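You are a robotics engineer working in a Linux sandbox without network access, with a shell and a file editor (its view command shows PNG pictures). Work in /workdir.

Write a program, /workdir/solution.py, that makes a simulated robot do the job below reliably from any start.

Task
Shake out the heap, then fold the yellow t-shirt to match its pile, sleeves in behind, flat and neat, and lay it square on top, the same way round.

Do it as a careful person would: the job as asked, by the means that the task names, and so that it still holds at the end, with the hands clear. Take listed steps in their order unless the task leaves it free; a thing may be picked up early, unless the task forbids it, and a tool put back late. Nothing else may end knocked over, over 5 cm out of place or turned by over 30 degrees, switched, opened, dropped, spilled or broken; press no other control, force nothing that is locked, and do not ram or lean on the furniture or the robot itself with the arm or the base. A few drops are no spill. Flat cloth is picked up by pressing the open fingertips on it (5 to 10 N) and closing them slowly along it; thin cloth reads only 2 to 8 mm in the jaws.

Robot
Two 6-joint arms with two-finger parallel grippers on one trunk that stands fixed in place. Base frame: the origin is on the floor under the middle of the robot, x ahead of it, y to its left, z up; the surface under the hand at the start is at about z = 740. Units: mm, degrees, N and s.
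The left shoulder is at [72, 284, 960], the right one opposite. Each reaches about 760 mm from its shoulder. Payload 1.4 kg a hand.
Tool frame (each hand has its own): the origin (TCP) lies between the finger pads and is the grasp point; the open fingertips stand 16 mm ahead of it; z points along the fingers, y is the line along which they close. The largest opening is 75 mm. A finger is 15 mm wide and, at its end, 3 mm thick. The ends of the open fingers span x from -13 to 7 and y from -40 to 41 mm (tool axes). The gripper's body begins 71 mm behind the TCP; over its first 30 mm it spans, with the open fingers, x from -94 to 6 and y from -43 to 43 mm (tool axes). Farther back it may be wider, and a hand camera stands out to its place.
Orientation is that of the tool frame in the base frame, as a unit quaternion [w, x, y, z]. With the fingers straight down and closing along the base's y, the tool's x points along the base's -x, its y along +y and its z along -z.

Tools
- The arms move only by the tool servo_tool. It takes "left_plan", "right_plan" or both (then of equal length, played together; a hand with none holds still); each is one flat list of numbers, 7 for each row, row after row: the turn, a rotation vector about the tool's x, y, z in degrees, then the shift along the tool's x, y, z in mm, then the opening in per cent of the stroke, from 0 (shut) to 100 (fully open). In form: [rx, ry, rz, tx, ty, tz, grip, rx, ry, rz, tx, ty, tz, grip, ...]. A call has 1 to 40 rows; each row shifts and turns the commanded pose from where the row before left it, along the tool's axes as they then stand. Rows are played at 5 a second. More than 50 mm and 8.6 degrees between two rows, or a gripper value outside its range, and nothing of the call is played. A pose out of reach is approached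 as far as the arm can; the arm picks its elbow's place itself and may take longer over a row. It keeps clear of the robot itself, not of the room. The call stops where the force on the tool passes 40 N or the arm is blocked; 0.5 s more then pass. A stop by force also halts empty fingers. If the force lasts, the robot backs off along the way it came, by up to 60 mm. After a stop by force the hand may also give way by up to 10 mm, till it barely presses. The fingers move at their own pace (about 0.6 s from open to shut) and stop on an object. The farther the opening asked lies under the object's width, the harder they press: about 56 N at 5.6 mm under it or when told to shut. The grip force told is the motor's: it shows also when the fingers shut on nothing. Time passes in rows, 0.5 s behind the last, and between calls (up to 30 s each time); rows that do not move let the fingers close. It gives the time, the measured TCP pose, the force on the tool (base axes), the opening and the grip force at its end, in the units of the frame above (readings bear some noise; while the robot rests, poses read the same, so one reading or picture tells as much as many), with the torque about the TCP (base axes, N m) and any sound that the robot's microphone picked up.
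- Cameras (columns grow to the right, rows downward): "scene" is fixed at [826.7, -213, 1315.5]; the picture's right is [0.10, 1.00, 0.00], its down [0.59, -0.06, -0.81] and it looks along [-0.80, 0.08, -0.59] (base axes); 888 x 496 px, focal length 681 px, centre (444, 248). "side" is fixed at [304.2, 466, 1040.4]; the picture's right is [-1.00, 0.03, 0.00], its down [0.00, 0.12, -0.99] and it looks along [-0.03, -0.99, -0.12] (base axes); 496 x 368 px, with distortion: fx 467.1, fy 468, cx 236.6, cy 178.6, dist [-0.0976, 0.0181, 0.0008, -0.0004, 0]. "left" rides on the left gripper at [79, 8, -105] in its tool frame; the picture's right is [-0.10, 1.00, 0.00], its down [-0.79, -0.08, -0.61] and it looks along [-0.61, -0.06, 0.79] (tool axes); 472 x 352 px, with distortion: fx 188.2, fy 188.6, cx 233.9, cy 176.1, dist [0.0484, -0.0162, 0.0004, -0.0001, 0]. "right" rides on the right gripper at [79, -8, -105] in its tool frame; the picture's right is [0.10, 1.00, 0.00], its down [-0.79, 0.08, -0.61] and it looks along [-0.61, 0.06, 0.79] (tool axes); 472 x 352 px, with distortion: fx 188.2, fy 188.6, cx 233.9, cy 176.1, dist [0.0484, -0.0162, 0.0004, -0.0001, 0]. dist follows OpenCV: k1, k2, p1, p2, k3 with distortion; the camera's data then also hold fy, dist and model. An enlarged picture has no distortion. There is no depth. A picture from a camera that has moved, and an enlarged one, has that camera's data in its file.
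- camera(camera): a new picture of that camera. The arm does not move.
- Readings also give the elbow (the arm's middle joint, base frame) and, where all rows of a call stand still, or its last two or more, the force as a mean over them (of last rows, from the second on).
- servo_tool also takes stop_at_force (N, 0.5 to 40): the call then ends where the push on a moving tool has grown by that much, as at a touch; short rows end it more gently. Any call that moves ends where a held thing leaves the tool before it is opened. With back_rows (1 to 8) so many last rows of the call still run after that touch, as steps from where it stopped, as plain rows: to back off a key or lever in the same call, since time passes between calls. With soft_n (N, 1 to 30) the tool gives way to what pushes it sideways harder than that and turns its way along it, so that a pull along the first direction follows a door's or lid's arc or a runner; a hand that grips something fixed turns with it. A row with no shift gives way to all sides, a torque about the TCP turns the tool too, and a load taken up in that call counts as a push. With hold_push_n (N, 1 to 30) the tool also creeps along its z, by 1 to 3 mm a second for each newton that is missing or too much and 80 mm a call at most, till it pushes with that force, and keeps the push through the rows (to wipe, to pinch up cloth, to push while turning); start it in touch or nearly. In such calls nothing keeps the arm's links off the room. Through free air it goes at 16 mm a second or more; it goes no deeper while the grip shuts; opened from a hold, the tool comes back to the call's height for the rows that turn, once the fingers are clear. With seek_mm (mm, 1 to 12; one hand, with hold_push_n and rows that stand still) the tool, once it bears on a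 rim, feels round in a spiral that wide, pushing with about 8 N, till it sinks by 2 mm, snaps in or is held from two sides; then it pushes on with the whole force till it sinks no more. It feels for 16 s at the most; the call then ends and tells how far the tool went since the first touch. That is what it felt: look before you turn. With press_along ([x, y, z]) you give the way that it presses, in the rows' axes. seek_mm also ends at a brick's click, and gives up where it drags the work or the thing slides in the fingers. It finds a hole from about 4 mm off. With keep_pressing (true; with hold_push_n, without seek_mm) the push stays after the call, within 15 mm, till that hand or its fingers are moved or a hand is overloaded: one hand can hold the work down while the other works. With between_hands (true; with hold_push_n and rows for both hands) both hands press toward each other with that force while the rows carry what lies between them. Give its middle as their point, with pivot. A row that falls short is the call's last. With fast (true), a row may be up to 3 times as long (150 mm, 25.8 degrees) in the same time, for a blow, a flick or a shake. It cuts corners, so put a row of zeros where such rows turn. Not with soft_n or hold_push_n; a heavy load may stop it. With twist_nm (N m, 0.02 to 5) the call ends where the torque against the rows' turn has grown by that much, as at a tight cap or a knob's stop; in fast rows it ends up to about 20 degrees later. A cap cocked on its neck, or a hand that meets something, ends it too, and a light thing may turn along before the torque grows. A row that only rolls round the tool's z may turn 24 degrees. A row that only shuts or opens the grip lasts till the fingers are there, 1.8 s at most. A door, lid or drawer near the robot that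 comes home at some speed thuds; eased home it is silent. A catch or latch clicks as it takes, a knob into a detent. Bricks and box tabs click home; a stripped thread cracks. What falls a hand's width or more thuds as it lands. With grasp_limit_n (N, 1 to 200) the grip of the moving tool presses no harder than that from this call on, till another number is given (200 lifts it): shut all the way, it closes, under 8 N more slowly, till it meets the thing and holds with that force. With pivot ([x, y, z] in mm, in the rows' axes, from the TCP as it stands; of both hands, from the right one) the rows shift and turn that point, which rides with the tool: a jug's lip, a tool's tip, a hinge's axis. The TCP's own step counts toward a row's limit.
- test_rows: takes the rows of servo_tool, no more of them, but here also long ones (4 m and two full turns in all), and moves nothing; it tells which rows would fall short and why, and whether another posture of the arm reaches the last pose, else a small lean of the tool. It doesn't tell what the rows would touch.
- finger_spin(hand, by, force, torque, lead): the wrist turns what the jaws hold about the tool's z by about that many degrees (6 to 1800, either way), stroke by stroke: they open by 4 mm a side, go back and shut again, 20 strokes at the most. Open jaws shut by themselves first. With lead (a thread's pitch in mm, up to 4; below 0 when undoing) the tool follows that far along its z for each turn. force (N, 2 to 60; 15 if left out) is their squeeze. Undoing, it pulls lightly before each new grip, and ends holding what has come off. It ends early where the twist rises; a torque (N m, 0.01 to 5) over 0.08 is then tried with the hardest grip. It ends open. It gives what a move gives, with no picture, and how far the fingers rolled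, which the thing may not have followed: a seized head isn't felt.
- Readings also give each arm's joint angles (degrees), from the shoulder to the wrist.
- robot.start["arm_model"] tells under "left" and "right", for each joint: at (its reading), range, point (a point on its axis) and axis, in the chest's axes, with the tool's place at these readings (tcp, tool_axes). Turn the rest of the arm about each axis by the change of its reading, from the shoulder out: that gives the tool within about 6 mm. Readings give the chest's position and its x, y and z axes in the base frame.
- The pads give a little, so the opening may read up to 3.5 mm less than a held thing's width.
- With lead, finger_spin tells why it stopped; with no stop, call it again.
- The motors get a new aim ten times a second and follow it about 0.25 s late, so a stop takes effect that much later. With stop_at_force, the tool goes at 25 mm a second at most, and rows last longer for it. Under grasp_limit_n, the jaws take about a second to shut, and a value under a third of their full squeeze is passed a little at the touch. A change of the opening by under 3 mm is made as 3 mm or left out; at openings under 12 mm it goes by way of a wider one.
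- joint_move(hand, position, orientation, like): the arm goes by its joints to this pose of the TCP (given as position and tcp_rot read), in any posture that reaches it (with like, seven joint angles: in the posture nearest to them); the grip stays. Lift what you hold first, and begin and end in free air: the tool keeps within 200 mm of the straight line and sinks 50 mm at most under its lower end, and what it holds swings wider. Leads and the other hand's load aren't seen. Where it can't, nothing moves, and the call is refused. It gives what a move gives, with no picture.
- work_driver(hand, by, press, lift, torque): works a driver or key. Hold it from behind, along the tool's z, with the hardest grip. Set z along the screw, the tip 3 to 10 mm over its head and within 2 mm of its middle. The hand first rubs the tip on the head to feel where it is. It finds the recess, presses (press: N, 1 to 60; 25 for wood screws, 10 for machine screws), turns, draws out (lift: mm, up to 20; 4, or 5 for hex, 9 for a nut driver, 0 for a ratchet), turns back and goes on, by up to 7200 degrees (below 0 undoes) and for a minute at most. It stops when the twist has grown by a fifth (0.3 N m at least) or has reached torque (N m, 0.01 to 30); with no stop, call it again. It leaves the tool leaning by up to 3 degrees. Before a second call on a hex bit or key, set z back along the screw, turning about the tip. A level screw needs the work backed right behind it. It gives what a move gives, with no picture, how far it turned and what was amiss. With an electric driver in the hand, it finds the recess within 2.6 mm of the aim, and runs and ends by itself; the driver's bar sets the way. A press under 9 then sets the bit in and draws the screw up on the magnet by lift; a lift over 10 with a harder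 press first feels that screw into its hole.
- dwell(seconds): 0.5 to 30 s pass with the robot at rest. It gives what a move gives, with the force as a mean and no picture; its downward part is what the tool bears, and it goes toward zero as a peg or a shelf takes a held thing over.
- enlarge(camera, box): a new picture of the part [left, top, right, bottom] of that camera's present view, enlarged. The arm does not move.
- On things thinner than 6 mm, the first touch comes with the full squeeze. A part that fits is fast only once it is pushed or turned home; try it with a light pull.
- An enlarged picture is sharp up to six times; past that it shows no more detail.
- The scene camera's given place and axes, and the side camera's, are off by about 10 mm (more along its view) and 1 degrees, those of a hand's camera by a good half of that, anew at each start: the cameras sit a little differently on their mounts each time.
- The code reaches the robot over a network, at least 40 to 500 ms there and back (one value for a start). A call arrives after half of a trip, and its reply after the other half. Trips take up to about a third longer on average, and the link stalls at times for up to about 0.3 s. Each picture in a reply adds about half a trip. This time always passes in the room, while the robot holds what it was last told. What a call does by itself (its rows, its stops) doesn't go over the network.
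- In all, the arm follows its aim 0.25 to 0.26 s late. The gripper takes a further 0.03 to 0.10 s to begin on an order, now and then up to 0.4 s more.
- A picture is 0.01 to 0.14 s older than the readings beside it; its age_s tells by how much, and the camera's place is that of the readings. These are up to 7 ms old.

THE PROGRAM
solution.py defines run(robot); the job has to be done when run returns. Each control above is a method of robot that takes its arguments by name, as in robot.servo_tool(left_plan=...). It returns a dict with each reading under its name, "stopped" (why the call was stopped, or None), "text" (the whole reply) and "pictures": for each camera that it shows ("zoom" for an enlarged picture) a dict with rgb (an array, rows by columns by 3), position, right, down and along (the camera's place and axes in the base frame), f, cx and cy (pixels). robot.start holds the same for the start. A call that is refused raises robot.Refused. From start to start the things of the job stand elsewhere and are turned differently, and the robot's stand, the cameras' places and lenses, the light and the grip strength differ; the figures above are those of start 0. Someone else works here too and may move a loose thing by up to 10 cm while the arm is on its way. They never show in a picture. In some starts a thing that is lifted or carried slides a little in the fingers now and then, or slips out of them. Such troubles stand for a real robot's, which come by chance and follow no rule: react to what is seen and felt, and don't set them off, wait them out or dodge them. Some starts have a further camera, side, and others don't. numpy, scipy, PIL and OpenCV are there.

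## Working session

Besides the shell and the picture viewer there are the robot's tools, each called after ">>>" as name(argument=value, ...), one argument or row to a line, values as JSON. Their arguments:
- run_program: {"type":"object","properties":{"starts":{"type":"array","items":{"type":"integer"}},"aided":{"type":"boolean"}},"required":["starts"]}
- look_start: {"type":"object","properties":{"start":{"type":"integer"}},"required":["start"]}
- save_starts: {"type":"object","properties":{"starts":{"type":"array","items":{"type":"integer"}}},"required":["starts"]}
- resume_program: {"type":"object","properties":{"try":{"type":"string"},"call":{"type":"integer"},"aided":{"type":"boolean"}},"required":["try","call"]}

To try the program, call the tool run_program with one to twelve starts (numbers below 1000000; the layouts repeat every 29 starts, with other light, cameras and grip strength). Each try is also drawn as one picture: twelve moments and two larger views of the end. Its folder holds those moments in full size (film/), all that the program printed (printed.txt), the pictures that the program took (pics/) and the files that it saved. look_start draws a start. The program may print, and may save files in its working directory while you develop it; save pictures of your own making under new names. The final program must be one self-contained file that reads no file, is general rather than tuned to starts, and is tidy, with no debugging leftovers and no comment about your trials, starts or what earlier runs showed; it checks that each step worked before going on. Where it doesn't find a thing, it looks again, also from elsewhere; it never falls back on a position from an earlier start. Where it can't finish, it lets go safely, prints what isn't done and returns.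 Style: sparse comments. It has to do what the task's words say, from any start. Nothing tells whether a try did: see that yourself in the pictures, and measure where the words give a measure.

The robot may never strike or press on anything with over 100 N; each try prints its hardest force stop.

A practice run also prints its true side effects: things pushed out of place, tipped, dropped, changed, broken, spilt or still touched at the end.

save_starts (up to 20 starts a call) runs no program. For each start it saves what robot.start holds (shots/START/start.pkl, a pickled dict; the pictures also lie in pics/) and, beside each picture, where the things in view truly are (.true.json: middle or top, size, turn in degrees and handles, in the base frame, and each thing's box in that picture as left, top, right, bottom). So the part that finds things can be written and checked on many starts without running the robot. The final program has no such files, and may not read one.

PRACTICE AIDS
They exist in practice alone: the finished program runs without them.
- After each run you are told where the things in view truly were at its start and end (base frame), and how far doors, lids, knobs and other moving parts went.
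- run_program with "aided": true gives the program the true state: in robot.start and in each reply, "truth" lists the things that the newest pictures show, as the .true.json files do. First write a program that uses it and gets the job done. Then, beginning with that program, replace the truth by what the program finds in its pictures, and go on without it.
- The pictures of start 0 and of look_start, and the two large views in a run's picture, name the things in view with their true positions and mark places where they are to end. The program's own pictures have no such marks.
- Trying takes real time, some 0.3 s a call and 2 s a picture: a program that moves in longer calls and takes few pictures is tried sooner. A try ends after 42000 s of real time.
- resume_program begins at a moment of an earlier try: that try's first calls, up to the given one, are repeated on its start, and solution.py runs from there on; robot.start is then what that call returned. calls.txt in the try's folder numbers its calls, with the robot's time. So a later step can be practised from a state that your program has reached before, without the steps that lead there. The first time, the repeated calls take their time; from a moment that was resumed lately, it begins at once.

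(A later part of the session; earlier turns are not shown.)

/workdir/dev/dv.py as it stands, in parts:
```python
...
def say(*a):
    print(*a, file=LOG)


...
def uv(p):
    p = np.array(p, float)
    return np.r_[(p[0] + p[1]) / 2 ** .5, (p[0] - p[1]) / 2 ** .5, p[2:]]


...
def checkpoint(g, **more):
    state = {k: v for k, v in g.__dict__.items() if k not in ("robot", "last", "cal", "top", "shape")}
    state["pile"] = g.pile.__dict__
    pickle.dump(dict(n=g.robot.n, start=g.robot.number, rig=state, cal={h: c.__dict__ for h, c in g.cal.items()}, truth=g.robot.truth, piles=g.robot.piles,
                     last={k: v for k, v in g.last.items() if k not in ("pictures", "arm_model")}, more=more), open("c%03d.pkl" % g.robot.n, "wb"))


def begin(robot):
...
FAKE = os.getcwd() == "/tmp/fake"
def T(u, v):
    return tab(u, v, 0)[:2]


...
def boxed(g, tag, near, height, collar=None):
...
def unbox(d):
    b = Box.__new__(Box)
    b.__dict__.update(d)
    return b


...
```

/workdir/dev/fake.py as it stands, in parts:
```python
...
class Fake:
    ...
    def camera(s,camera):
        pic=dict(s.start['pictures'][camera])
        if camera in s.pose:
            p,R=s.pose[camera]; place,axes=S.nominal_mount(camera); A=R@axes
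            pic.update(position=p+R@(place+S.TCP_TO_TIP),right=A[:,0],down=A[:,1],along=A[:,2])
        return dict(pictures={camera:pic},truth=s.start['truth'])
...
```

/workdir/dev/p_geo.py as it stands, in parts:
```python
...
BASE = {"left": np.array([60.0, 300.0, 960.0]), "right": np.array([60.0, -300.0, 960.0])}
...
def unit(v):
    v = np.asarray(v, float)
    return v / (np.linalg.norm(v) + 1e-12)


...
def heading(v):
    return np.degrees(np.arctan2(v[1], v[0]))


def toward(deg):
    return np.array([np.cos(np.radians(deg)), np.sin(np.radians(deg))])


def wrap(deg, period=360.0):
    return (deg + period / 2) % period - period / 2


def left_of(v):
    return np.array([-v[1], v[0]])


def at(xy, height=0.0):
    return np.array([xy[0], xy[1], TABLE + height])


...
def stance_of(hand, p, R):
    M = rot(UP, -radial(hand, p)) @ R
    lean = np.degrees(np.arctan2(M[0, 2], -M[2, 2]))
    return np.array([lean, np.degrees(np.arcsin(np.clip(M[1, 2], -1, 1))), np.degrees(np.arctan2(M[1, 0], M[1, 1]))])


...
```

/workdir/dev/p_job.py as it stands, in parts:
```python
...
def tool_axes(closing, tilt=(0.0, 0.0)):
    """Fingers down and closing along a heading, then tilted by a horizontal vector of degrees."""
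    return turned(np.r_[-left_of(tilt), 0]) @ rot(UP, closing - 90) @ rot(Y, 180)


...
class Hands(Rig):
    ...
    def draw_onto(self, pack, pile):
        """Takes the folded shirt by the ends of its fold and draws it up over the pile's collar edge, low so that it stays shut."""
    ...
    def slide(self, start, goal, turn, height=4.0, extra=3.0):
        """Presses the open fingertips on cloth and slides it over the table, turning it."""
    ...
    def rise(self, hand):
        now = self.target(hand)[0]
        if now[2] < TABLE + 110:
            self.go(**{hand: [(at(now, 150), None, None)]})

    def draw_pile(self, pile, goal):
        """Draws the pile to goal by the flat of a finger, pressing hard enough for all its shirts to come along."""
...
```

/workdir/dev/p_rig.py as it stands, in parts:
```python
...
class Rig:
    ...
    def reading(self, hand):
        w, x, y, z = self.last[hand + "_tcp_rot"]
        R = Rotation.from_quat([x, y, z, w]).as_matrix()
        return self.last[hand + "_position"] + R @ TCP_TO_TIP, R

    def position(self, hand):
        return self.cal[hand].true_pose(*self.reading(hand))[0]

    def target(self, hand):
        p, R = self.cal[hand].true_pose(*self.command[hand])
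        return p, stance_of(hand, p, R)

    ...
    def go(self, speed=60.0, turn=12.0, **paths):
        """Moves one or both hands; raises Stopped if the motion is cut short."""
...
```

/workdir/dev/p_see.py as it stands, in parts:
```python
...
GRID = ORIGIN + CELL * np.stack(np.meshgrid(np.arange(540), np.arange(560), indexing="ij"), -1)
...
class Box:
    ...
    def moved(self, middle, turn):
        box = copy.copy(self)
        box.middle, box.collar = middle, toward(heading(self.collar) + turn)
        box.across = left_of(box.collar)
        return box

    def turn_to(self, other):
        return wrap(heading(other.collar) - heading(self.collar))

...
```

View /workdir/runs/050_start3/film.png

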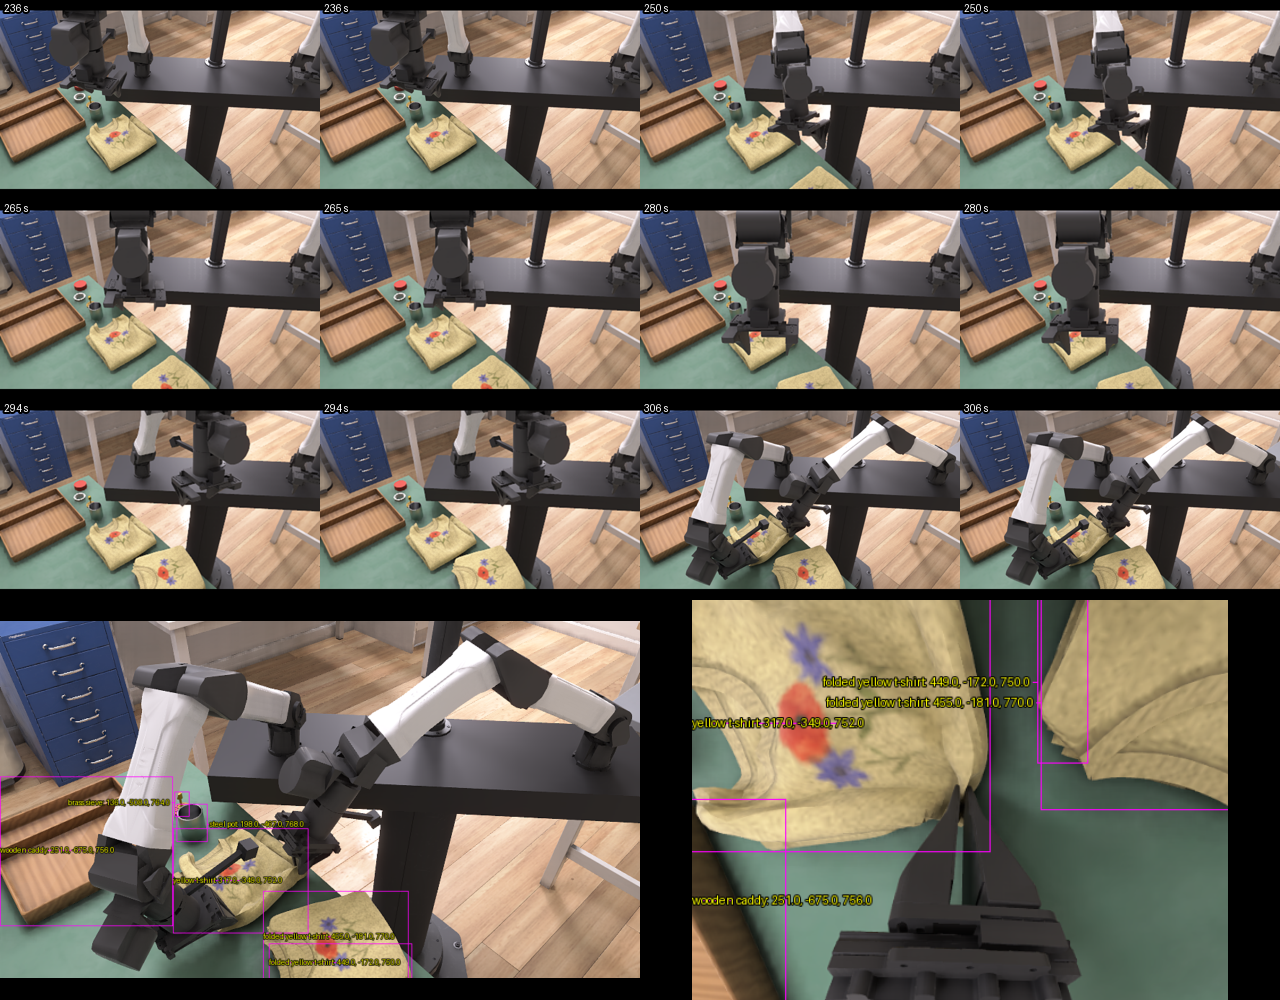

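```bash
cd /workdir/dev; cat > e51.py <<'EOF'


def run(robot):
    g, more = begin(robot)
    g.level = 41.0
    home, pile, pack = unbox(more["home"]), unbox(more["pile"]), unbox(more["pack"])
    g.mask, g.cloth = pack.mask, GRID[pack.mask]
    goal = pack.moved(pile.middle, 8)
    g.draw_onto(pack, goal)
    top = boxed(g, "stack", pile.middle, 55, goal.collar)
    checkpoint(g, home=home.__dict__, pile=pile.__dict__, pack=goal.__dict__)
    g.slide(pile.middle, pile.middle, 1.08 * goal.turn_to(pile), g.level + 10)
    top = boxed(g, "stack", pile.middle, 55, pile.collar)
    checkpoint(g, home=home.__dict__, pile=pile.__dict__, pack=goal.__dict__)
EOF
python3 mk.py e51.py ../runs/050_start3/c242.pkl && python3 fake.py 3 2>&1 | tail -5; tail -8 /tmp/fake/log.txt
```

```text
start 3 time 330.29999999999995
laid     #250 t=309.7 l uv [256. 369. 784.] err [  1.  -1. -11.] F [0. 0. 0.] open 3 st [42.  0. -2.]
laid     #250 t=309.7 r uv [277. 519. 797.] err [ 0. -6.  2.] F [0. 0. 0.] open 3 st [ 6.  9. 62.]
   PILE [([196.0, 439.0, 750.0], -155.0, 0)]
== stack #256 t=316 top 784.0 open 0.3
pressed  #261 t=322.3 r uv [194. 451. 753.] err [-1. -5.  2.] F [0. 0. 0.] open 75.0 st [ 0. -0. 32.]
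slid     #263 t=326.1 r uv [197. 453. 742.] err [-1. -5.  3.] F [0. 0. 0.] open 75.0 st [  0.  -0. -35.]
   PILE [([196.0, 439.0, 750.0], -155.0, 0)]
== stack #268 t=330 top 784.0 open 0.3
```

>>> resume_program(
  try="050_start3",
  call=242,
  aided=true,
)

```text
start 3: the program ran to its end; ended at 329 s after 22 calls; force stops 0; side effects: tee pile was pushed out of place; picture: runs/051_start3/film.png
truly, at the start (base frame, mm): yellow t-shirt middle [398.0, -245.0, 773.0], its own corners (two of the hem, then the upper outer ends) [[473.0, -299.0, 750.0], [434.0, -225.0, 741.0], [389.0, -142.0, 745.0], [367.0, -335.0, 741.0]], the middle of its top edge [311.0, -214.0, 745.0], 21% lying open; steel pot middle [198.0, -467.0, 768.0], turned 135.0 degrees; door middle [475.0, 546.0, 999.0], turned to 0.0 degrees (shut 0.0, open 100.0); brass sieve middle [136.0, -508.0, 764.0], turned 135.0 degrees; door lever middle [679.0, 342.0, 1021.0], turned to -0.0 degrees (shut 0.0, open 40.0); splash ring middle [98.0, -567.0, 747.0], turned 135.0 degrees; washer lid middle [19.0, -589.0, 750.0], turned 135.0 degrees; wooden caddy middle [251.0, -675.0, 756.0], turned -135.0 degrees
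truly, at the end (base frame, mm): yellow t-shirt middle [468.0, -176.0, 790.0], its own corners (two of the hem, then the upper outer ends) [[508.0, -273.0, 784.0], [359.0, -232.0, 756.0], [494.0, -210.0, 786.0], [427.0, -200.0, 790.0]], the middle of its top edge [487.0, -269.0, 792.0], 30% lying open; folded yellow t-shirt middle [463.0, -175.0, 770.0], turned -153.0 degrees; folded yellow t-shirt middle [457.0, -167.0, 750.0], turned -153.0 degrees; door middle [475.0, 546.0, 999.0], turned to 0.0 degrees (shut 0.0, open 100.0); door lever middle [679.0, 342.0, 1021.0], turned to -0.0 degrees (shut 0.0, open 40.0); steel pot middle [198.0, -467.0, 768.0], turned 135.0 degrees
truly, parts that move: door turns from 0 (shut) to 100 (open) degrees: 0 at the start, 0 to 0 on the way, 0 at the end; door lever turns from 0 (shut) to 40 (open) degrees: -0 at the start, -0 to -0 on the way, -0 at the end
```

```bash
cd /workdir/dev; cat ../runs/051_start3/log.txt; python3 st.py 55 '051_start3/v*stack*'; cat st.py; ls ../runs/051_start3 ../runs/051_start3/film
```

```text
    aim left [-0.  2.] 0.97 [ 3. -1.  9.]
    aim right [ 6. -2.] 0.98 [ 3. -3.  6.]
pressed  #246 t=303.3 l uv [ 64. 401. 750.] err [-0. 12. 25.] F [ 2. -2.  9.] open 43.7 st [ 33.  -1. -15.]
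pressed  #246 t=303.3 r uv [ 58. 555. 747.] err [-0.  3. 15.] F [-1. -0.  5.] open 35.9 st [-17.   8.  46.]
closed   #247 t=304.8 l uv [ 36. 408. 749.] err [-4. 24. 27.] F [ 0. -0.  5.] open 8.1 st [ 33.  -1. -15.]
closed   #247 t=304.8 r uv [ 49. 547. 747.] err [ 7. -3. 18.] F [-0.  0.  8.] open 4.4 st [-17.   8.  46.]
pinched  #248 t=305.7 l uv [ 42. 400. 760.] err [1. 1. 1.] F [-0.  1. -0.] open 7.8 st [ 33.  -1. -15.]
pinched  #248 t=305.7 r uv [ 45. 545. 753.] err [ 2. -6. -4.] F [ 0.  0. -0.] open 4.4 st [-17.   8.  46.]
    held at [-76. -64.] [ 72. -67.]
laid     #249 t=309.8 l uv [252. 372. 798.] err [-3.  5.  3.] F [0. 1. 1.] open 7.8 st [42.  0. -2.]
laid     #249 t=309.8 r uv [274. 520. 801.] err [-6. -1.  6.] F [-3. -2.  1.] open 4.4 st [ 6.  9. 62.]
   PILE [([194.0, 450.0, 770.0], -155.0, 0), ([196.0, 439.0, 750.0], -155.0, 0)]
== stack #255 t=317 top 818.0 open 0.31
== stack #255 [193. 456.] theta 171 [213. 198.] fill 0.91
pressed  #257 t=320.4 r uv [193. 455. 788.] err [ 7. -1. 11.] F [-1. -1.  4.] open 75.1 st [ 0. -0. 32.]
slid     #259 t=324.3 r uv [197. 454. 787.] err [-11.   1.  11.] F [-3. -2.  4.] open 74.7 st [  0.  -0. -35.]
   PILE [([204.0, 451.0, 770.0], -153.0, 0), ([205.0, 441.0, 750.0], -153.0, 0)]
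== stack #264 t=329 top 816.0 open 0.3
== stack #264 [206. 462.] theta 132 [215. 199.] fill 0.87
from ld import *
# st.py TRY/vNNN height : raw views and a top view at that height with the true pile
ims=[]
for f in sys.argv[2:]:
    d=load(glob.glob('/workdir/runs/'+f+'*.pkl')[0]); V=d['views']
    c=uv(d['pile']['centre']).round()
    row=[cv2.resize(v.rgb[20:260,76:396],(533,400),interpolation=cv2.INTER_CUBIC) for v in (V[0],V[-1])]
    im,pt=tmosaic(V,int(c[0]-170),int(c[0]+170),int(c[1]-150),int(c[1]+150),.75,740+float(sys.argv[1]))
    k=toward(d['pile']['yaw']+90); P=np.array(d['pile']['centre'][:2])
    cv2.polylines(im,[np.array([pt(P+k*a*99.5+left_of(k)*b*90) for a,b in((1,1),(1,-1),(-1,-1),(-1,1))])],True,(0,0,255))
    t=d['truth'].get('yellow t-shirt')
    if t:
        cv2.polylines(im,[np.array([pt(p) for p in t['corners']])],True,(255,0,0))
        for p in t['own_corners'][:2]: cv2.circle(im,pt(p),3,(255,0,0),-1)
    ims.append(np.hstack(row+[im[:400]]))
cv2.imwrite('/workdir/v/a.jpg',np.vstack(ims)[...,::-1])
../runs/051_start3:
c255.pkl
c264.pkl
calls.txt
film
film.png
log.txt
pics
printed.txt
solution.py
v255_stack.pkl
v264_stack.pkl

../runs/051_start3/film:
00_254s.png
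01_254s.png
02_269s.png
03_269s.png
04_284s.png
05_284s.png
06_301s.png
07_301s.png
08_319s.png
09_319s.png
10_329s.png
11_329s.png
```

View /workdir/runs/051_start3/film.png

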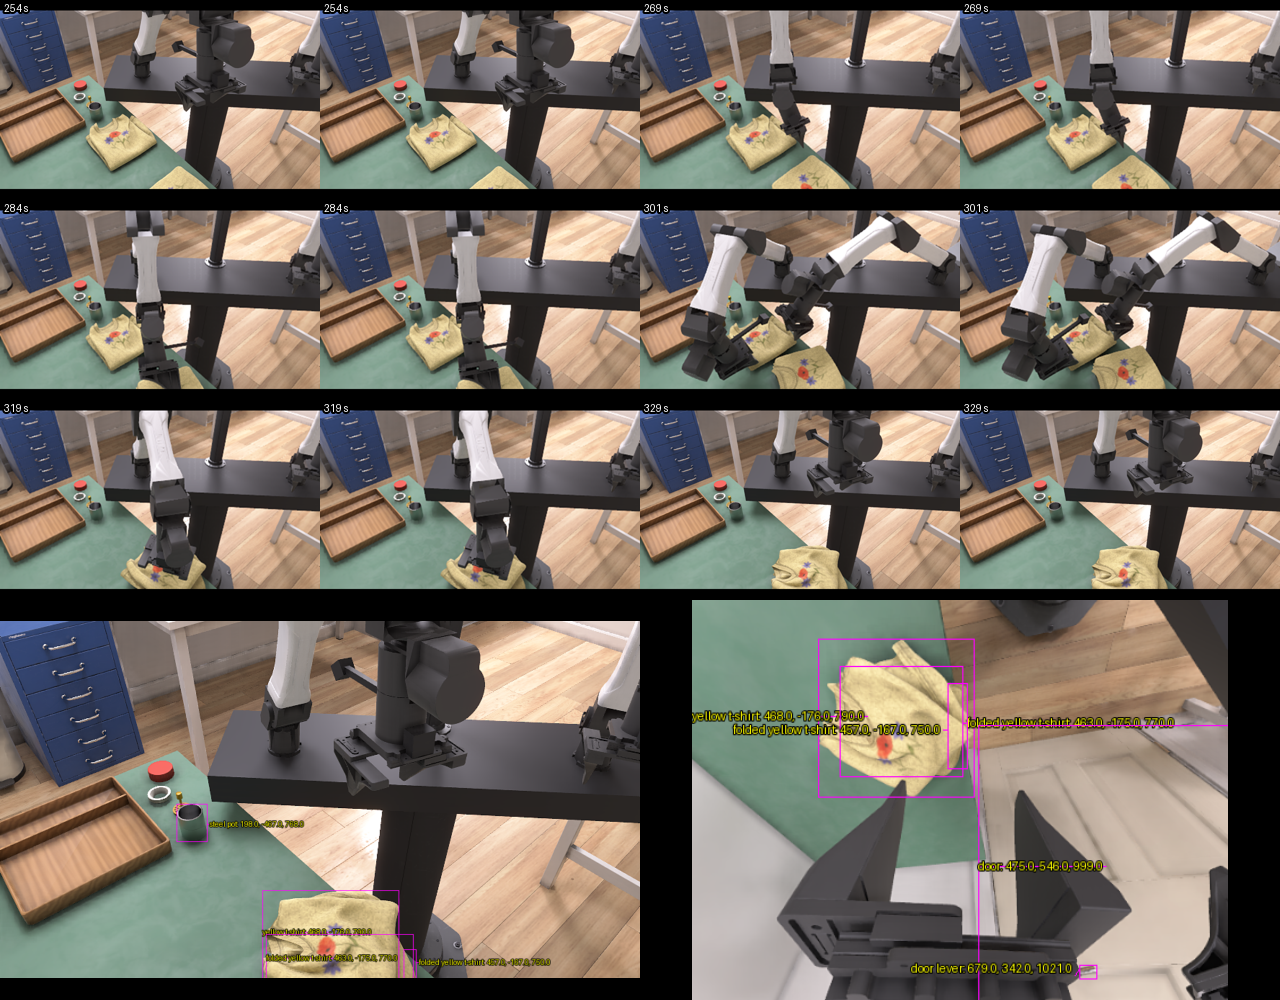

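View /workdir/v/a.jpg

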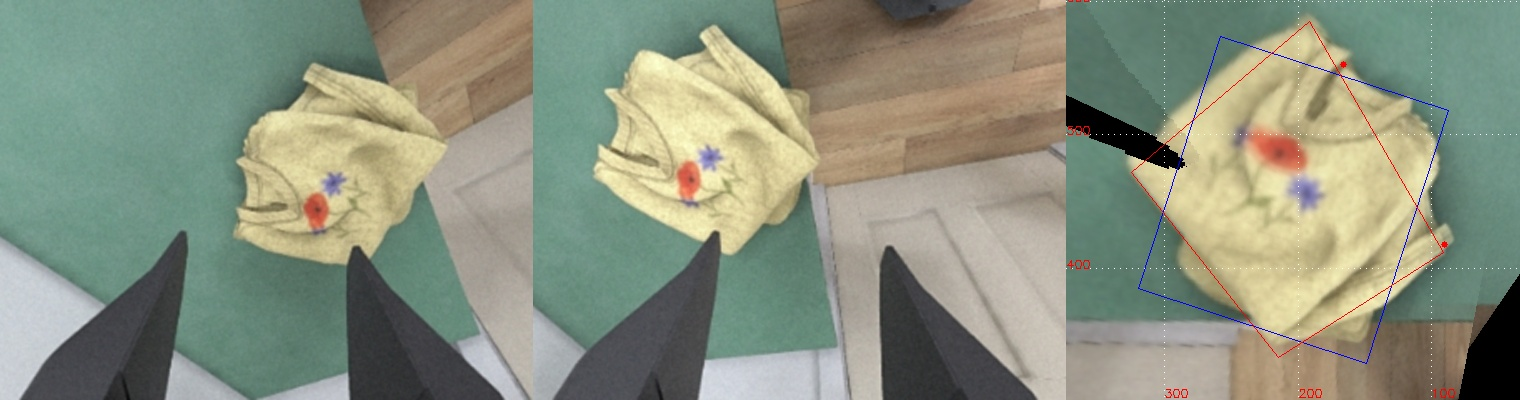

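```bash
cd /workdir/dev; python3 st.py 55 '051_start3/v255' '050_start3/v242'
```

```text
(no output)
```

View /workdir/v/a.jpg

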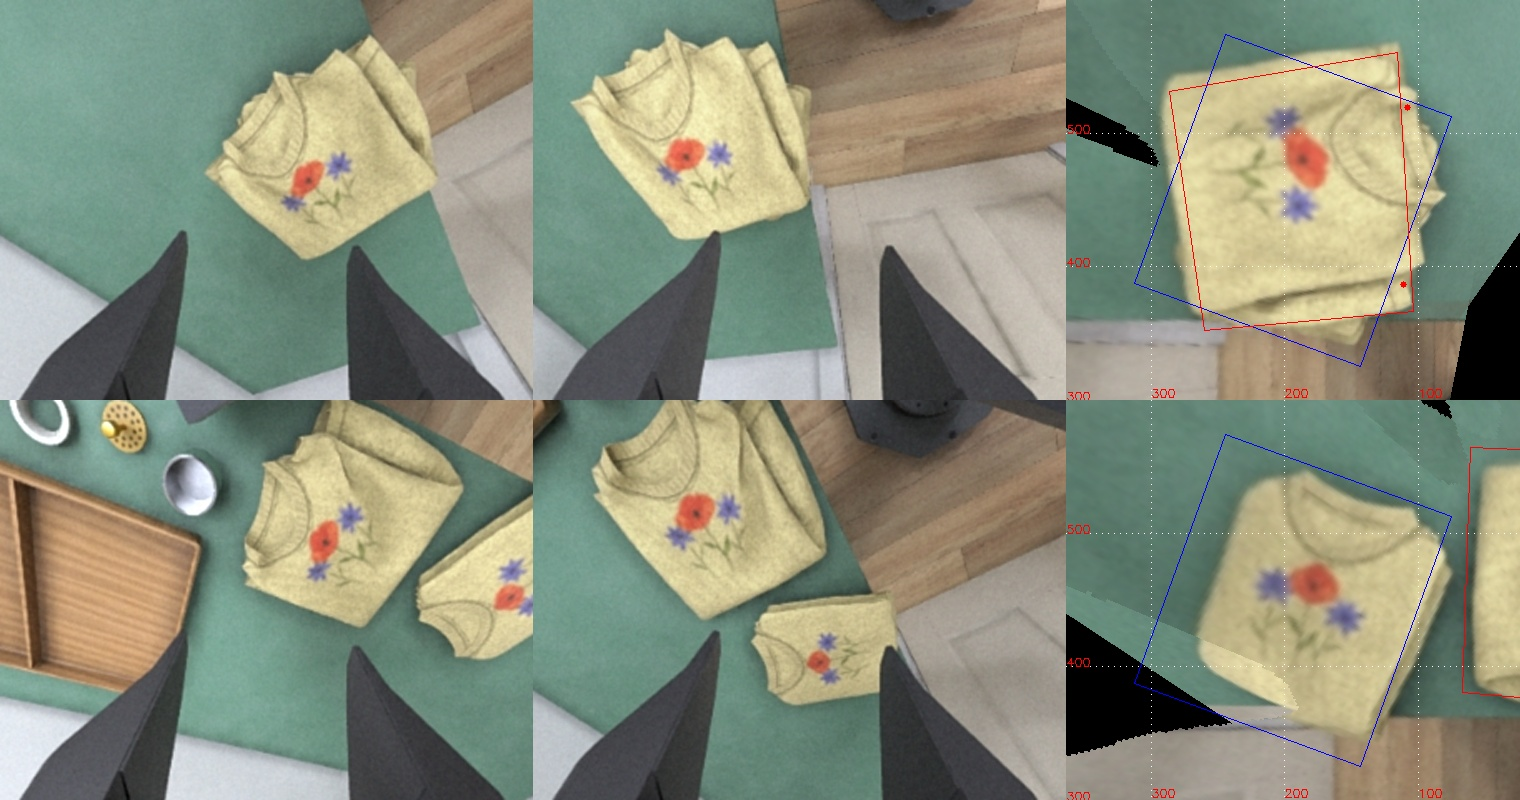

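```bash
cd /workdir/dev; cat > e52.py <<'EOF'


def state(g, tag):
    g.robot.camera(camera="right")
    p = g.position("right")
    out = []
    for t in g.robot.both:
        k = toward(t["yaw"] + 90)
        d = p[:2] - np.array(t["centre"][:2])
        out.append((uv(t["centre"]).round().tolist(), round(wrap(-45 - t["yaw"])), t["tilt"], (round(d @ left_of(k)), round(d @ k))))
    say(tag, "#%d" % g.robot.n, uv(p), "err", uv(g.reading("right")[0] - g.command["right"][0]), out)


def barrow(g, pile, turn, inward, lever, radius, width, steps):
    sides = [(s * pile.across, *pile.size) for s in (1, -1)] + [(s * pile.collar, *pile.size[::-1]) for s in (1, -1)]
    normal, depth, length = max(sides, key=lambda side: side[0] @ inward)
    points = []
    for done in np.linspace(0, turn, steps + 1):
        middle = pile.middle + radius * 2 * np.sin(np.radians(abs(done) / 2)) * toward(heading(normal) + done / 2)
        facing = toward(heading(normal) + done)
        points.append((middle - (depth / 2 + 2) * facing - np.sign(turn) * lever * left_of(facing), facing))

    def pose(xy, facing, short, height):
        out = xy - BASE["right"][:2]
        R = tool_axes(heading(facing) + 90, 22 * facing + unit(out) * np.interp(np.linalg.norm(out), [500, 700], [0, 32]))
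        p = at(xy - short * facing, height + width * 0.375 * abs(R[2, 1]))
        return p, stance_of("right", p, R), width

    g.rise("right")
    g.go(right=[pose(*points[0], 35, 120), pose(*points[0], 24, 30)])
    g.go(speed=16, right=[pose(*points[0], 22, 8)])
    lag = (g.position("right") - g.target("right")[0])
    state(g, "behind")
    for xy, facing in points:
        g.go(speed=14, turn=5, right=[pose(xy - lag[:2], facing, 0, 9 - lag[2])])
        state(g, "step")
    g.go(right=[pose(*points[-1], 35, 12), pose(*points[-1], 60, 60), pose(*points[-1], 70, 150)])
    return middle


def run(robot):
    g, more = begin(robot)
    g.level = 41.0
    home, pile, pack = unbox(more["home"]), unbox(more["pile"]), unbox(more["pack"])
    see = lambda xy, turn=0: boxed(g, "pile", xy, g.level) if not FAKE else pile.moved(xy, turn)
    pile = see(barrow(g, pile, -70, g.along, 52, 120, 0, 6), -70)
    g.draw_pile(pile, T(225, 465))
    pile = see(T(225, 465))
    checkpoint(g, home=home.__dict__, pile=pile.__dict__, pack=pack.__dict__)
    pile = see(barrow(g, pile, 90, g.into, 38, 130, 75, 7), 90)
EOF
python3 mk.py e52.py ../runs/050_start3/c242.pkl && python3 fake.py 3 2>&1 | tail -5; cut -c1-80 /tmp/fake/log.txt
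```

```text
start 3 time 333.6999999999999
behind #245 [113. 363. 751.] err [-2. -4.  3.] [([196.0, 439.0, 750.0], 110, 0, 
step #247 [135. 375. 749.] err [-1. -4.  3.] [([196.0, 439.0, 750.0], 110, 0, (-
step #249 [174. 374. 749.] err [-1. -5.  3.] [([196.0, 439.0, 750.0], 110, 0, (-
step #251 [212. 381. 749.] err [-1. -5.  3.] [([196.0, 439.0, 750.0], 110, 0, (-
step #253 [249. 396. 749.] err [-1. -5.  3.] [([196.0, 439.0, 750.0], 110, 0, (3
step #255 [281. 418. 749.] err [-1. -6.  3.] [([196.0, 439.0, 750.0], 110, 0, (7
step #257 [308. 446. 749.] err [-1. -6.  3.] [([196.0, 439.0, 750.0], 110, 0, (1
step #259 [329. 479. 749.] err [-0. -6.  2.] [([196.0, 439.0, 750.0], 110, 0, (1
on pile  #262 t=314.3 r uv [243. 538. 748.] err [ 0. -6. 17.] F [ 0.  0. 20.] op
drawn    #264 t=317.3 r uv [193. 437. 747.] err [-1. -5. 16.] F [ 0.  0. 19.] op
behind #268 [186. 353. 751.] err [-2. -5.  3.] [([196.0, 439.0, 750.0], 110, 0, 
step #270 [188. 380. 749.] err [-1. -5.  3.] [([196.0, 439.0, 750.0], 110, 0, (-
step #272 [173. 419. 749.] err [-1. -5.  3.] [([196.0, 439.0, 750.0], 110, 0, (-
step #274 [168. 461. 749.] err [-0. -5.  2.] [([196.0, 439.0, 750.0], 110, 0, (-
step #276 [172. 503. 748.] err [ 0. -5.  2.] [([196.0, 439.0, 750.0], 110, 0, (0
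step #278 [186. 543. 748.] err [ 0. -5.  2.] [([196.0, 439.0, 750.0], 110, 0, (2
step #280 [208. 579. 748.] err [ 1. -5.  2.] [([196.0, 439.0, 750.0], 110, 0, (5
step #282 [237. 609. 750.] err [ 1. -5.  2.] [([196.0, 439.0, 750.0], 110, 0, (9
step #284 [272. 632. 752.] err [ 2. -6.  2.] [([196.0, 439.0, 750.0], 110, 0, (1
```

>>> resume_program(
  try="050_start3",
  call=242,
  aided=true,
)

```text
start 3: the program ran to its end; ended at 352 s after 55 calls; force stops 0; side effects: tee pile was pushed out of place; picture: runs/052_start3/film.png
truly, at the start (base frame, mm): yellow t-shirt middle [398.0, -245.0, 773.0], its own corners (two of the hem, then the upper outer ends) [[473.0, -299.0, 750.0], [434.0, -225.0, 741.0], [389.0, -142.0, 745.0], [367.0, -335.0, 741.0]], the middle of its top edge [311.0, -214.0, 745.0], 21% lying open; steel pot middle [198.0, -467.0, 768.0], turned 135.0 degrees; door middle [475.0, 546.0, 999.0], turned to 0.0 degrees (shut 0.0, open 100.0); brass sieve middle [136.0, -508.0, 764.0], turned 135.0 degrees; door lever middle [679.0, 342.0, 1021.0], turned to -0.0 degrees (shut 0.0, open 40.0); splash ring middle [98.0, -567.0, 747.0], turned 135.0 degrees; washer lid middle [19.0, -589.0, 750.0], turned 135.0 degrees; wooden caddy middle [251.0, -675.0, 756.0], turned -135.0 degrees
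truly, at the end (base frame, mm): yellow t-shirt middle [319.0, -348.0, 752.0], its own corners (two of the hem, then the upper outer ends) [[292.0, -445.0, 748.0], [220.0, -339.0, 749.0], [315.0, -392.0, 745.0], [277.0, -332.0, 750.0]], the middle of its top edge [254.0, -426.0, 742.0], 30% lying open; folded yellow t-shirt middle [691.0, -166.0, 770.0], turned -145.0 degrees; folded yellow t-shirt middle [674.0, -167.0, 750.0], turned -145.0 degrees; door middle [475.0, 546.0, 999.0], turned to 0.0 degrees (shut 0.0, open 100.0); door lever middle [679.0, 342.0, 1021.0], turned to -0.0 degrees (shut 0.0, open 40.0)
truly, parts that move: door turns from 0 (shut) to 100 (open) degrees: 0 at the start, 0 to 0 on the way, 0 at the end; door lever turns from 0 (shut) to 40 (open) degrees: -0 at the start, -0 to -0 on the way, -0 at the end
```

```bash
cd /workdir/dev; cat ../runs/052_start3/log.txt
```

```text
behind #245 [118. 369. 752.] err [4. 2. 4.] [([196.0, 439.0, 750.0], 110, 0, (-97, -39)), ([194.0, 450.0, 770.0], 110, 0, (-99, -50))]
step #247 [131. 374. 747.] err [0. 1. 2.] [([197.0, 440.0, 750.0], 110, 0, (-84, -40)), ([194.0, 450.0, 770.0], 111, 0, (-86, -49))]
step #249 [169. 374. 745.] err [-1.  1.  0.] [([214.0, 448.0, 750.0], 120, 0, (-76, -41)), ([213.0, 463.0, 770.0], 123, 0, (-85, -51))]
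step #251 [207. 381. 748.] err [-2.  1.  3.] [([234.0, 462.0, 750.0], 132, 0, (-74, -41)), ([228.0, 480.0, 770.0], 134, 0, (-84, -56))]
step #253 [243. 395. 748.] err [-2. -1.  3.] [([247.0, 482.0, 750.0], 143, 0, (-71, -49)), ([240.0, 499.0, 770.0], 146, 0, (-84, -60))]
step #255 [278. 414. 749.] err [ 1. -4.  4.] [([255.0, 508.0, 750.0], 155, 0, (-75, -61)), ([246.0, 516.0, 770.0], 158, 0, (-83, -68))]
step #257 [304. 443. 750.] err [ 1. -4.  5.] [([257.0, 532.0, 750.0], 167, 0, (-76, -66)), ([249.0, 536.0, 770.0], 170, 0, (-82, -71))]
step #259 [328. 474. 750.] err [ 3. -5.  4.] [([257.0, 549.0, 750.0], 179, 0, (-74, -72)), ([247.0, 554.0, 770.0], -178, 0, (-83, -77))]
   PILE [([247.0, 554.0, 770.0], 133.0, 0), ([257.0, 549.0, 750.0], 136.0, 0)]
== pile #264 t=317 top 784.0 open 0.3
== pile #264 [255. 562.] theta 182 [173. 180.] fill 0.92
on pile  #266 t=321.9 r uv [242. 553. 770.] err [17. 13. 39.] F [0. 0. 4.] open 0.0 st [58. -0. 90.]
drawn    #268 t=324.8 r uv [212. 455. 769.] err [18. 22. 37.] F [1. 1. 3.] open 0.0 st [58. -0. 90.]
   PILE [([223.0, 467.0, 770.0], 135.0, 0), ([232.0, 462.0, 750.0], 138.0, 0)]
== pile #273 t=330 top 784.0 open 0.3
== pile #273 [230. 475.] theta 180 [170. 180.] fill 0.96
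behind #276 [196. 365. 754.] err [ 4. -1.  6.] [([232.0, 462.0, 750.0], 177, 0, (-99, 31)), ([223.0, 467.0, 770.0], -180, 0, (-102, 27))]
step #278 [192. 388. 748.] err [ 4. -1.  5.] [([232.0, 470.0, 750.0], 176, 0, (-84, 34)), ([225.0, 475.0, 770.0], 177, 0, (-89, 28))]
step #280 [176. 426. 743.] err [ 4. -3. -1.] [([238.0, 496.0, 750.0], 165, 0, (-84, 41)), ([232.0, 505.0, 770.0], 166, 0, (-90, 35))]
step #282 [166. 467. 744.] err [-1. -4.  1.] [([245.0, 518.0, 750.0], 155, 0, (-80, 50)), ([242.0, 530.0, 770.0], 155, 0, (-89, 42))]
step #284 [170. 510. 746.] err [-0. -4.  3.] [([262.0, 535.0, 750.0], 144, 0, (-74, 59)), ([260.0, 556.0, 770.0], 143, 0, (-91, 44))]
step #286 [184. 551. 745.] err [ 1. -3.  2.] [([283.0, 554.0, 750.0], 132, 0, (-76, 63)), ([284.0, 576.0, 770.0], 132, 0, (-91, 48))]
step #288 [205. 588. 747.] err [-0. -2.  3.] [([304.0, 573.0, 750.0], 121, 0, (-77, 64)), ([310.0, 592.0, 770.0], 120, 0, (-94, 50))]
step #290 [234. 618. 748.] err [-0. -3.  3.] [([330.0, 585.0, 750.0], 111, 0, (-78, 65)), ([340.0, 600.0, 770.0], 110, 0, (-94, 53))]
step #292 [269. 642. 750.] err [ 0. -2.  3.] [([359.0, 595.0, 750.0], 100, 0, (-80, 63)), ([371.0, 606.0, 770.0], 100, 0, (-94, 54))]
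   PILE [([371.0, 606.0, 770.0], -145.0, 0), ([359.0, 595.0, 750.0], -145.0, 0)]
== pile #297 t=352 top 784.0 open 0.3
== pile #297 [366. 610.] theta 100 [180. 194.] fill 0.95
```

```bash
cd /workdir/runs; ls */v*lay*.pkl | tr '\n' ' '; echo; cat ../dev/mo.py; cat ../dev/t_lay.py | head -40; cat 024_start3/log.txt | cut -c1-150 | head -60
```

```text
024_start3/v073_lay1.pkl 024_start3/v095_lay2.pkl 
from ld import *
# mo.py 'glob,glob' cols scale [u0 u1 v0 v1]
fs=[f for p in sys.argv[1].split(',') for f in sorted(glob.glob('/workdir/runs/'+p+'*.pkl'))]
kw=dict(zip(('u0','u1','v0','v1'),map(int,sys.argv[4:])))
sheet([drawn(f,s=float(sys.argv[3]),**kw) for f in fs],int(sys.argv[2]),'a')
from ld import *
piles=pickle.load(open('piles.pkl','rb'))
STAND={0:(0,0),6:(0,50),1:(50,0),2:(-50,50),5:(-50,100),19:(-100,50),21:(-100,50),12:(0,0),4:(0,0)}
def T(u,v): return tab(u,v)[:2]
def ok_pose(L,R,z):
    poses={}
    for h,xy in (('left',L),('right',R)):
        p=np.r_[xy,z]
        try: q,st=within_reach(h,p,(0 if z<1000 else 30,0,0))
        except Failed: return -99
        if np.linalg.norm(q-p)>1: return -np.linalg.norm(q-p)
        poses[h]=(q,axes_of(h,q,st))
    return gap(poses)-125
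S=260;Ln=390
for s,(du,dv) in STAND.items():
    t=piles[s]; c=np.array(t['centre'][:2]); up=toward(t['yaw']+90)
    res=[]
    for ang in range(-10,50,10):
        d=T(np.cos(np.radians(ang)),np.sin(np.radians(ang)))  # from the -u end to the +u end
        n=-left_of(d)
        for u in range(-120,140,20):
            for v in (10,40,80):
                L=T(u,350+dv+v); R=L+n*S
                pts=np.array([L+d*a+n*b for a in np.linspace(-10,Ln,9) for b in np.linspace(-10,S+10,5)])
                loc=pts-c; over=np.min([90-abs(loc@left_of(up)),100-abs(loc@up)],0).max()
                q=np.array([uv(p) for p in pts])
                if q[:,0].min()<-165+du: continue
                m1=min(ok_pose(L,R,762),ok_pose(L+d*200,R+d*200,950),ok_pose(L+d*(Ln+30),R+d*(Ln+30),740+Ln+10))
                if m1<0: continue
                m2=min(ok_pose(L-d*30,R-d*30,740+Ln+10),ok_pose(L+d*Ln,R+d*Ln,762))
                res.append((round(over),ang,u,v,round(m1),round(m2)))
    res.sort(); print(s,res[:4]); print('   both ways',[r for r in res if r[5]>=0][:3])
== heap #47 t=47 top 852.0 open 0.21
    aim left [ 2. -4.] 0.95 [-2. -1.  7.]
    aim right [ 2. -0.] 0.93 [5. 1. 4.]
pressed  #51 t=51.8 l uv [176. 405. 746.] err [-4.  7. 22.] F [ 1. -2.  3.] open 30.0 st [22.  0.  0.]
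pressed  #51 t=51.8 r uv [ 58. 543. 742.] err [ 5.  2. 12.] F [-0.  1.  9.] open 30.3 st [ 0. -0. -7.]
pinched  #52 t=53.7 l uv [177. 401. 756.] err [-3. -1.  1.] F [ 0. -1.  0.] open 2.6 st [22.  0.  0.]
pinched  #52 t=53.7 r uv [ 54. 536. 747.] err [ 2. -5. -5.] F [ 1.  1. -0.] open 3.3 st [ 0. -0. -7.]
    stretch 231.86 228.83
    stretch 281.86 277.48
    stretch 331.86 325.03
    stretch 381.86 373.19
    stretch 431.86 415.64
hung     #58 t=61.3 l uv [ 238.  347. 1165.] err [-2.  7. -5.] F [-0.  2.  0.] open 2.6 st [ 51.   0. -30.]
hung     #58 t=61.3 r uv [ 222.  763. 1166.] err [  6. -10.  -4.] F [-2. -4. -2.] open 3.3 st [ 71.  -0. -47.]
    lane [ 321. -436.] 417.64
laid     #64 t=69.0 l uv [-61. 338. 758.] err [ 9. 11. 12.] F [ 2. -2.  1.] open 2.6 st [ 30. -25. -30.]
laid     #64 t=69.0 r uv [-90. 742. 747.] err [ 3. -1.  1.] F [0. 1. 2.] open 3.3 st [  0.  -0. -75.]
== lay1 #73 t=79 top 764.0 open 0.68
    aim left [ 4. -4.] 0.97 [2. 5. 9.]
    aim right [-0. -0.] 0.95 [3. 1. 3.]
pressed  #77 t=83.5 l uv [158. 489. 749.] err [ 3. 10. 26.] F [ 1. -2.  2.] open 30.3 st [42.  0.  0.]
pressed  #77 t=83.5 r uv [119. 739. 746.] err [ 7.  9. 20.] F [-2. -3.  4.] open 30.3 st [  11.  -19. -108.]
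pinched  #78 t=90.0 l uv [156. 490. 762.] err [2. 0. 5.] F [ 1. -3.  1.] open 3.0 st [42.  0.  0.]
pinched  #78 t=90.0 r uv [111. 731. 746.] err [-3. -2. -9.] F [-1.  0.  0.] open 1.9 st [  11.  -19. -108.]
    stretch 265.54 257.67
    stretch 285.54 273.56
    stretch 305.54 285.84
hung     #82 t=95.4 l uv [ 255.  410. 1161.] err [-5.  8. -9.] F [-0.  2.  0.] open 3.0 st [60.  0. 11.]
hung     #82 t=95.4 r uv [ 198.  690. 1168.] err [  2. -11.  -2.] F [ 0. -2.  0.] open 1.9 st [ 53.  -0. -96.]
    lane [ 328. -422.] 287.84
laid     #86 t=103.6 l uv [-30. 400. 757.] err [ 6. 10. 10.] F [ 1. -1.  1.] open 3.0 st [ 38. -25. -17.]
laid     #86 t=103.6 r uv [-90. 667. 749.] err [ 7. -4.  4.] F [0. 0. 2.] open 1.9 st [   0.   -0. -108.]
== lay2 #95 t=114 top 760.0 open 0.98
```

```bash
cd /workdir/runs; for d in 01[1-9]* 02[0-9]* 03[0-3]*; do echo -n "$d: "; (cd $d; ls v*.pkl 2>/dev/null | sed 's/.pkl//' | tr '\n' ' '); echo; done
```

```text
011_start0: v098_start v114_hung 
012_start0: 
012_start3: 
013_start0: v099_start v111_hung 
014_start0: v127_laid 
015_start0: v140_sleeve v152_hem v163_hem2 
016_start0: v173_half v185_twist 
017_start0: v189_pile v202_pile 
018_start0: v189_pile v202_pile 
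019_start0: v189_pile v191_hover v203_pile 
020_start0: 
021_start0: v133_before 
022_start0: v151_laid 
023_start0: 
024_start3: v047_heap v073_lay1 v095_lay2 
025_start3: v101_flat v118_flat1 v138_strip 
026_start3: v142_strip 
027_start3: v142_strip v155_half 
028_start3: v159_pile v163_half v180_flipped 
029_start3: v159_half v168_turned 
030_start3: v172_half v182_turned v201_flipped 
031_start0: v043_cal v047_home v056_near v063_back 
031_start12: v043_cal v047_home v056_near 
031_start19: v043_cal 
031_start4: v043_cal v047_home 
031_start5: v043_cal v047_home v056_near v063_back 
031_start7: v043_cal v047_home v056_near v063_back 
032_start0: 
033_start3: v101_flat v132_strip 
```

```bash
cd /workdir/runs; for d in 00[1-9]* 010*; do echo -n "$d: "; (cd $d; ls v*.pkl 2>/dev/null | sed 's/.pkl//' | tr '\n' ' '); echo; done | grep v0; cd ../dev; python3 mo.py '024_start3/v*,010_start0/v*,010_start5/v*' 4 2.2 -220 620 280 880 2>&1 | tail -3
```

```text
010_start0: v043_cal v077_hung v089_laid 
010_start1: v043_cal v055_hung v067_laid 
010_start19: v043_cal v060_hung v072_laid 
010_start3: v043_cal v055_hung v067_laid 
010_start4: v043_cal v055_hung v067_laid 
010_start5: v043_cal v074_hung v086_laid 
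```

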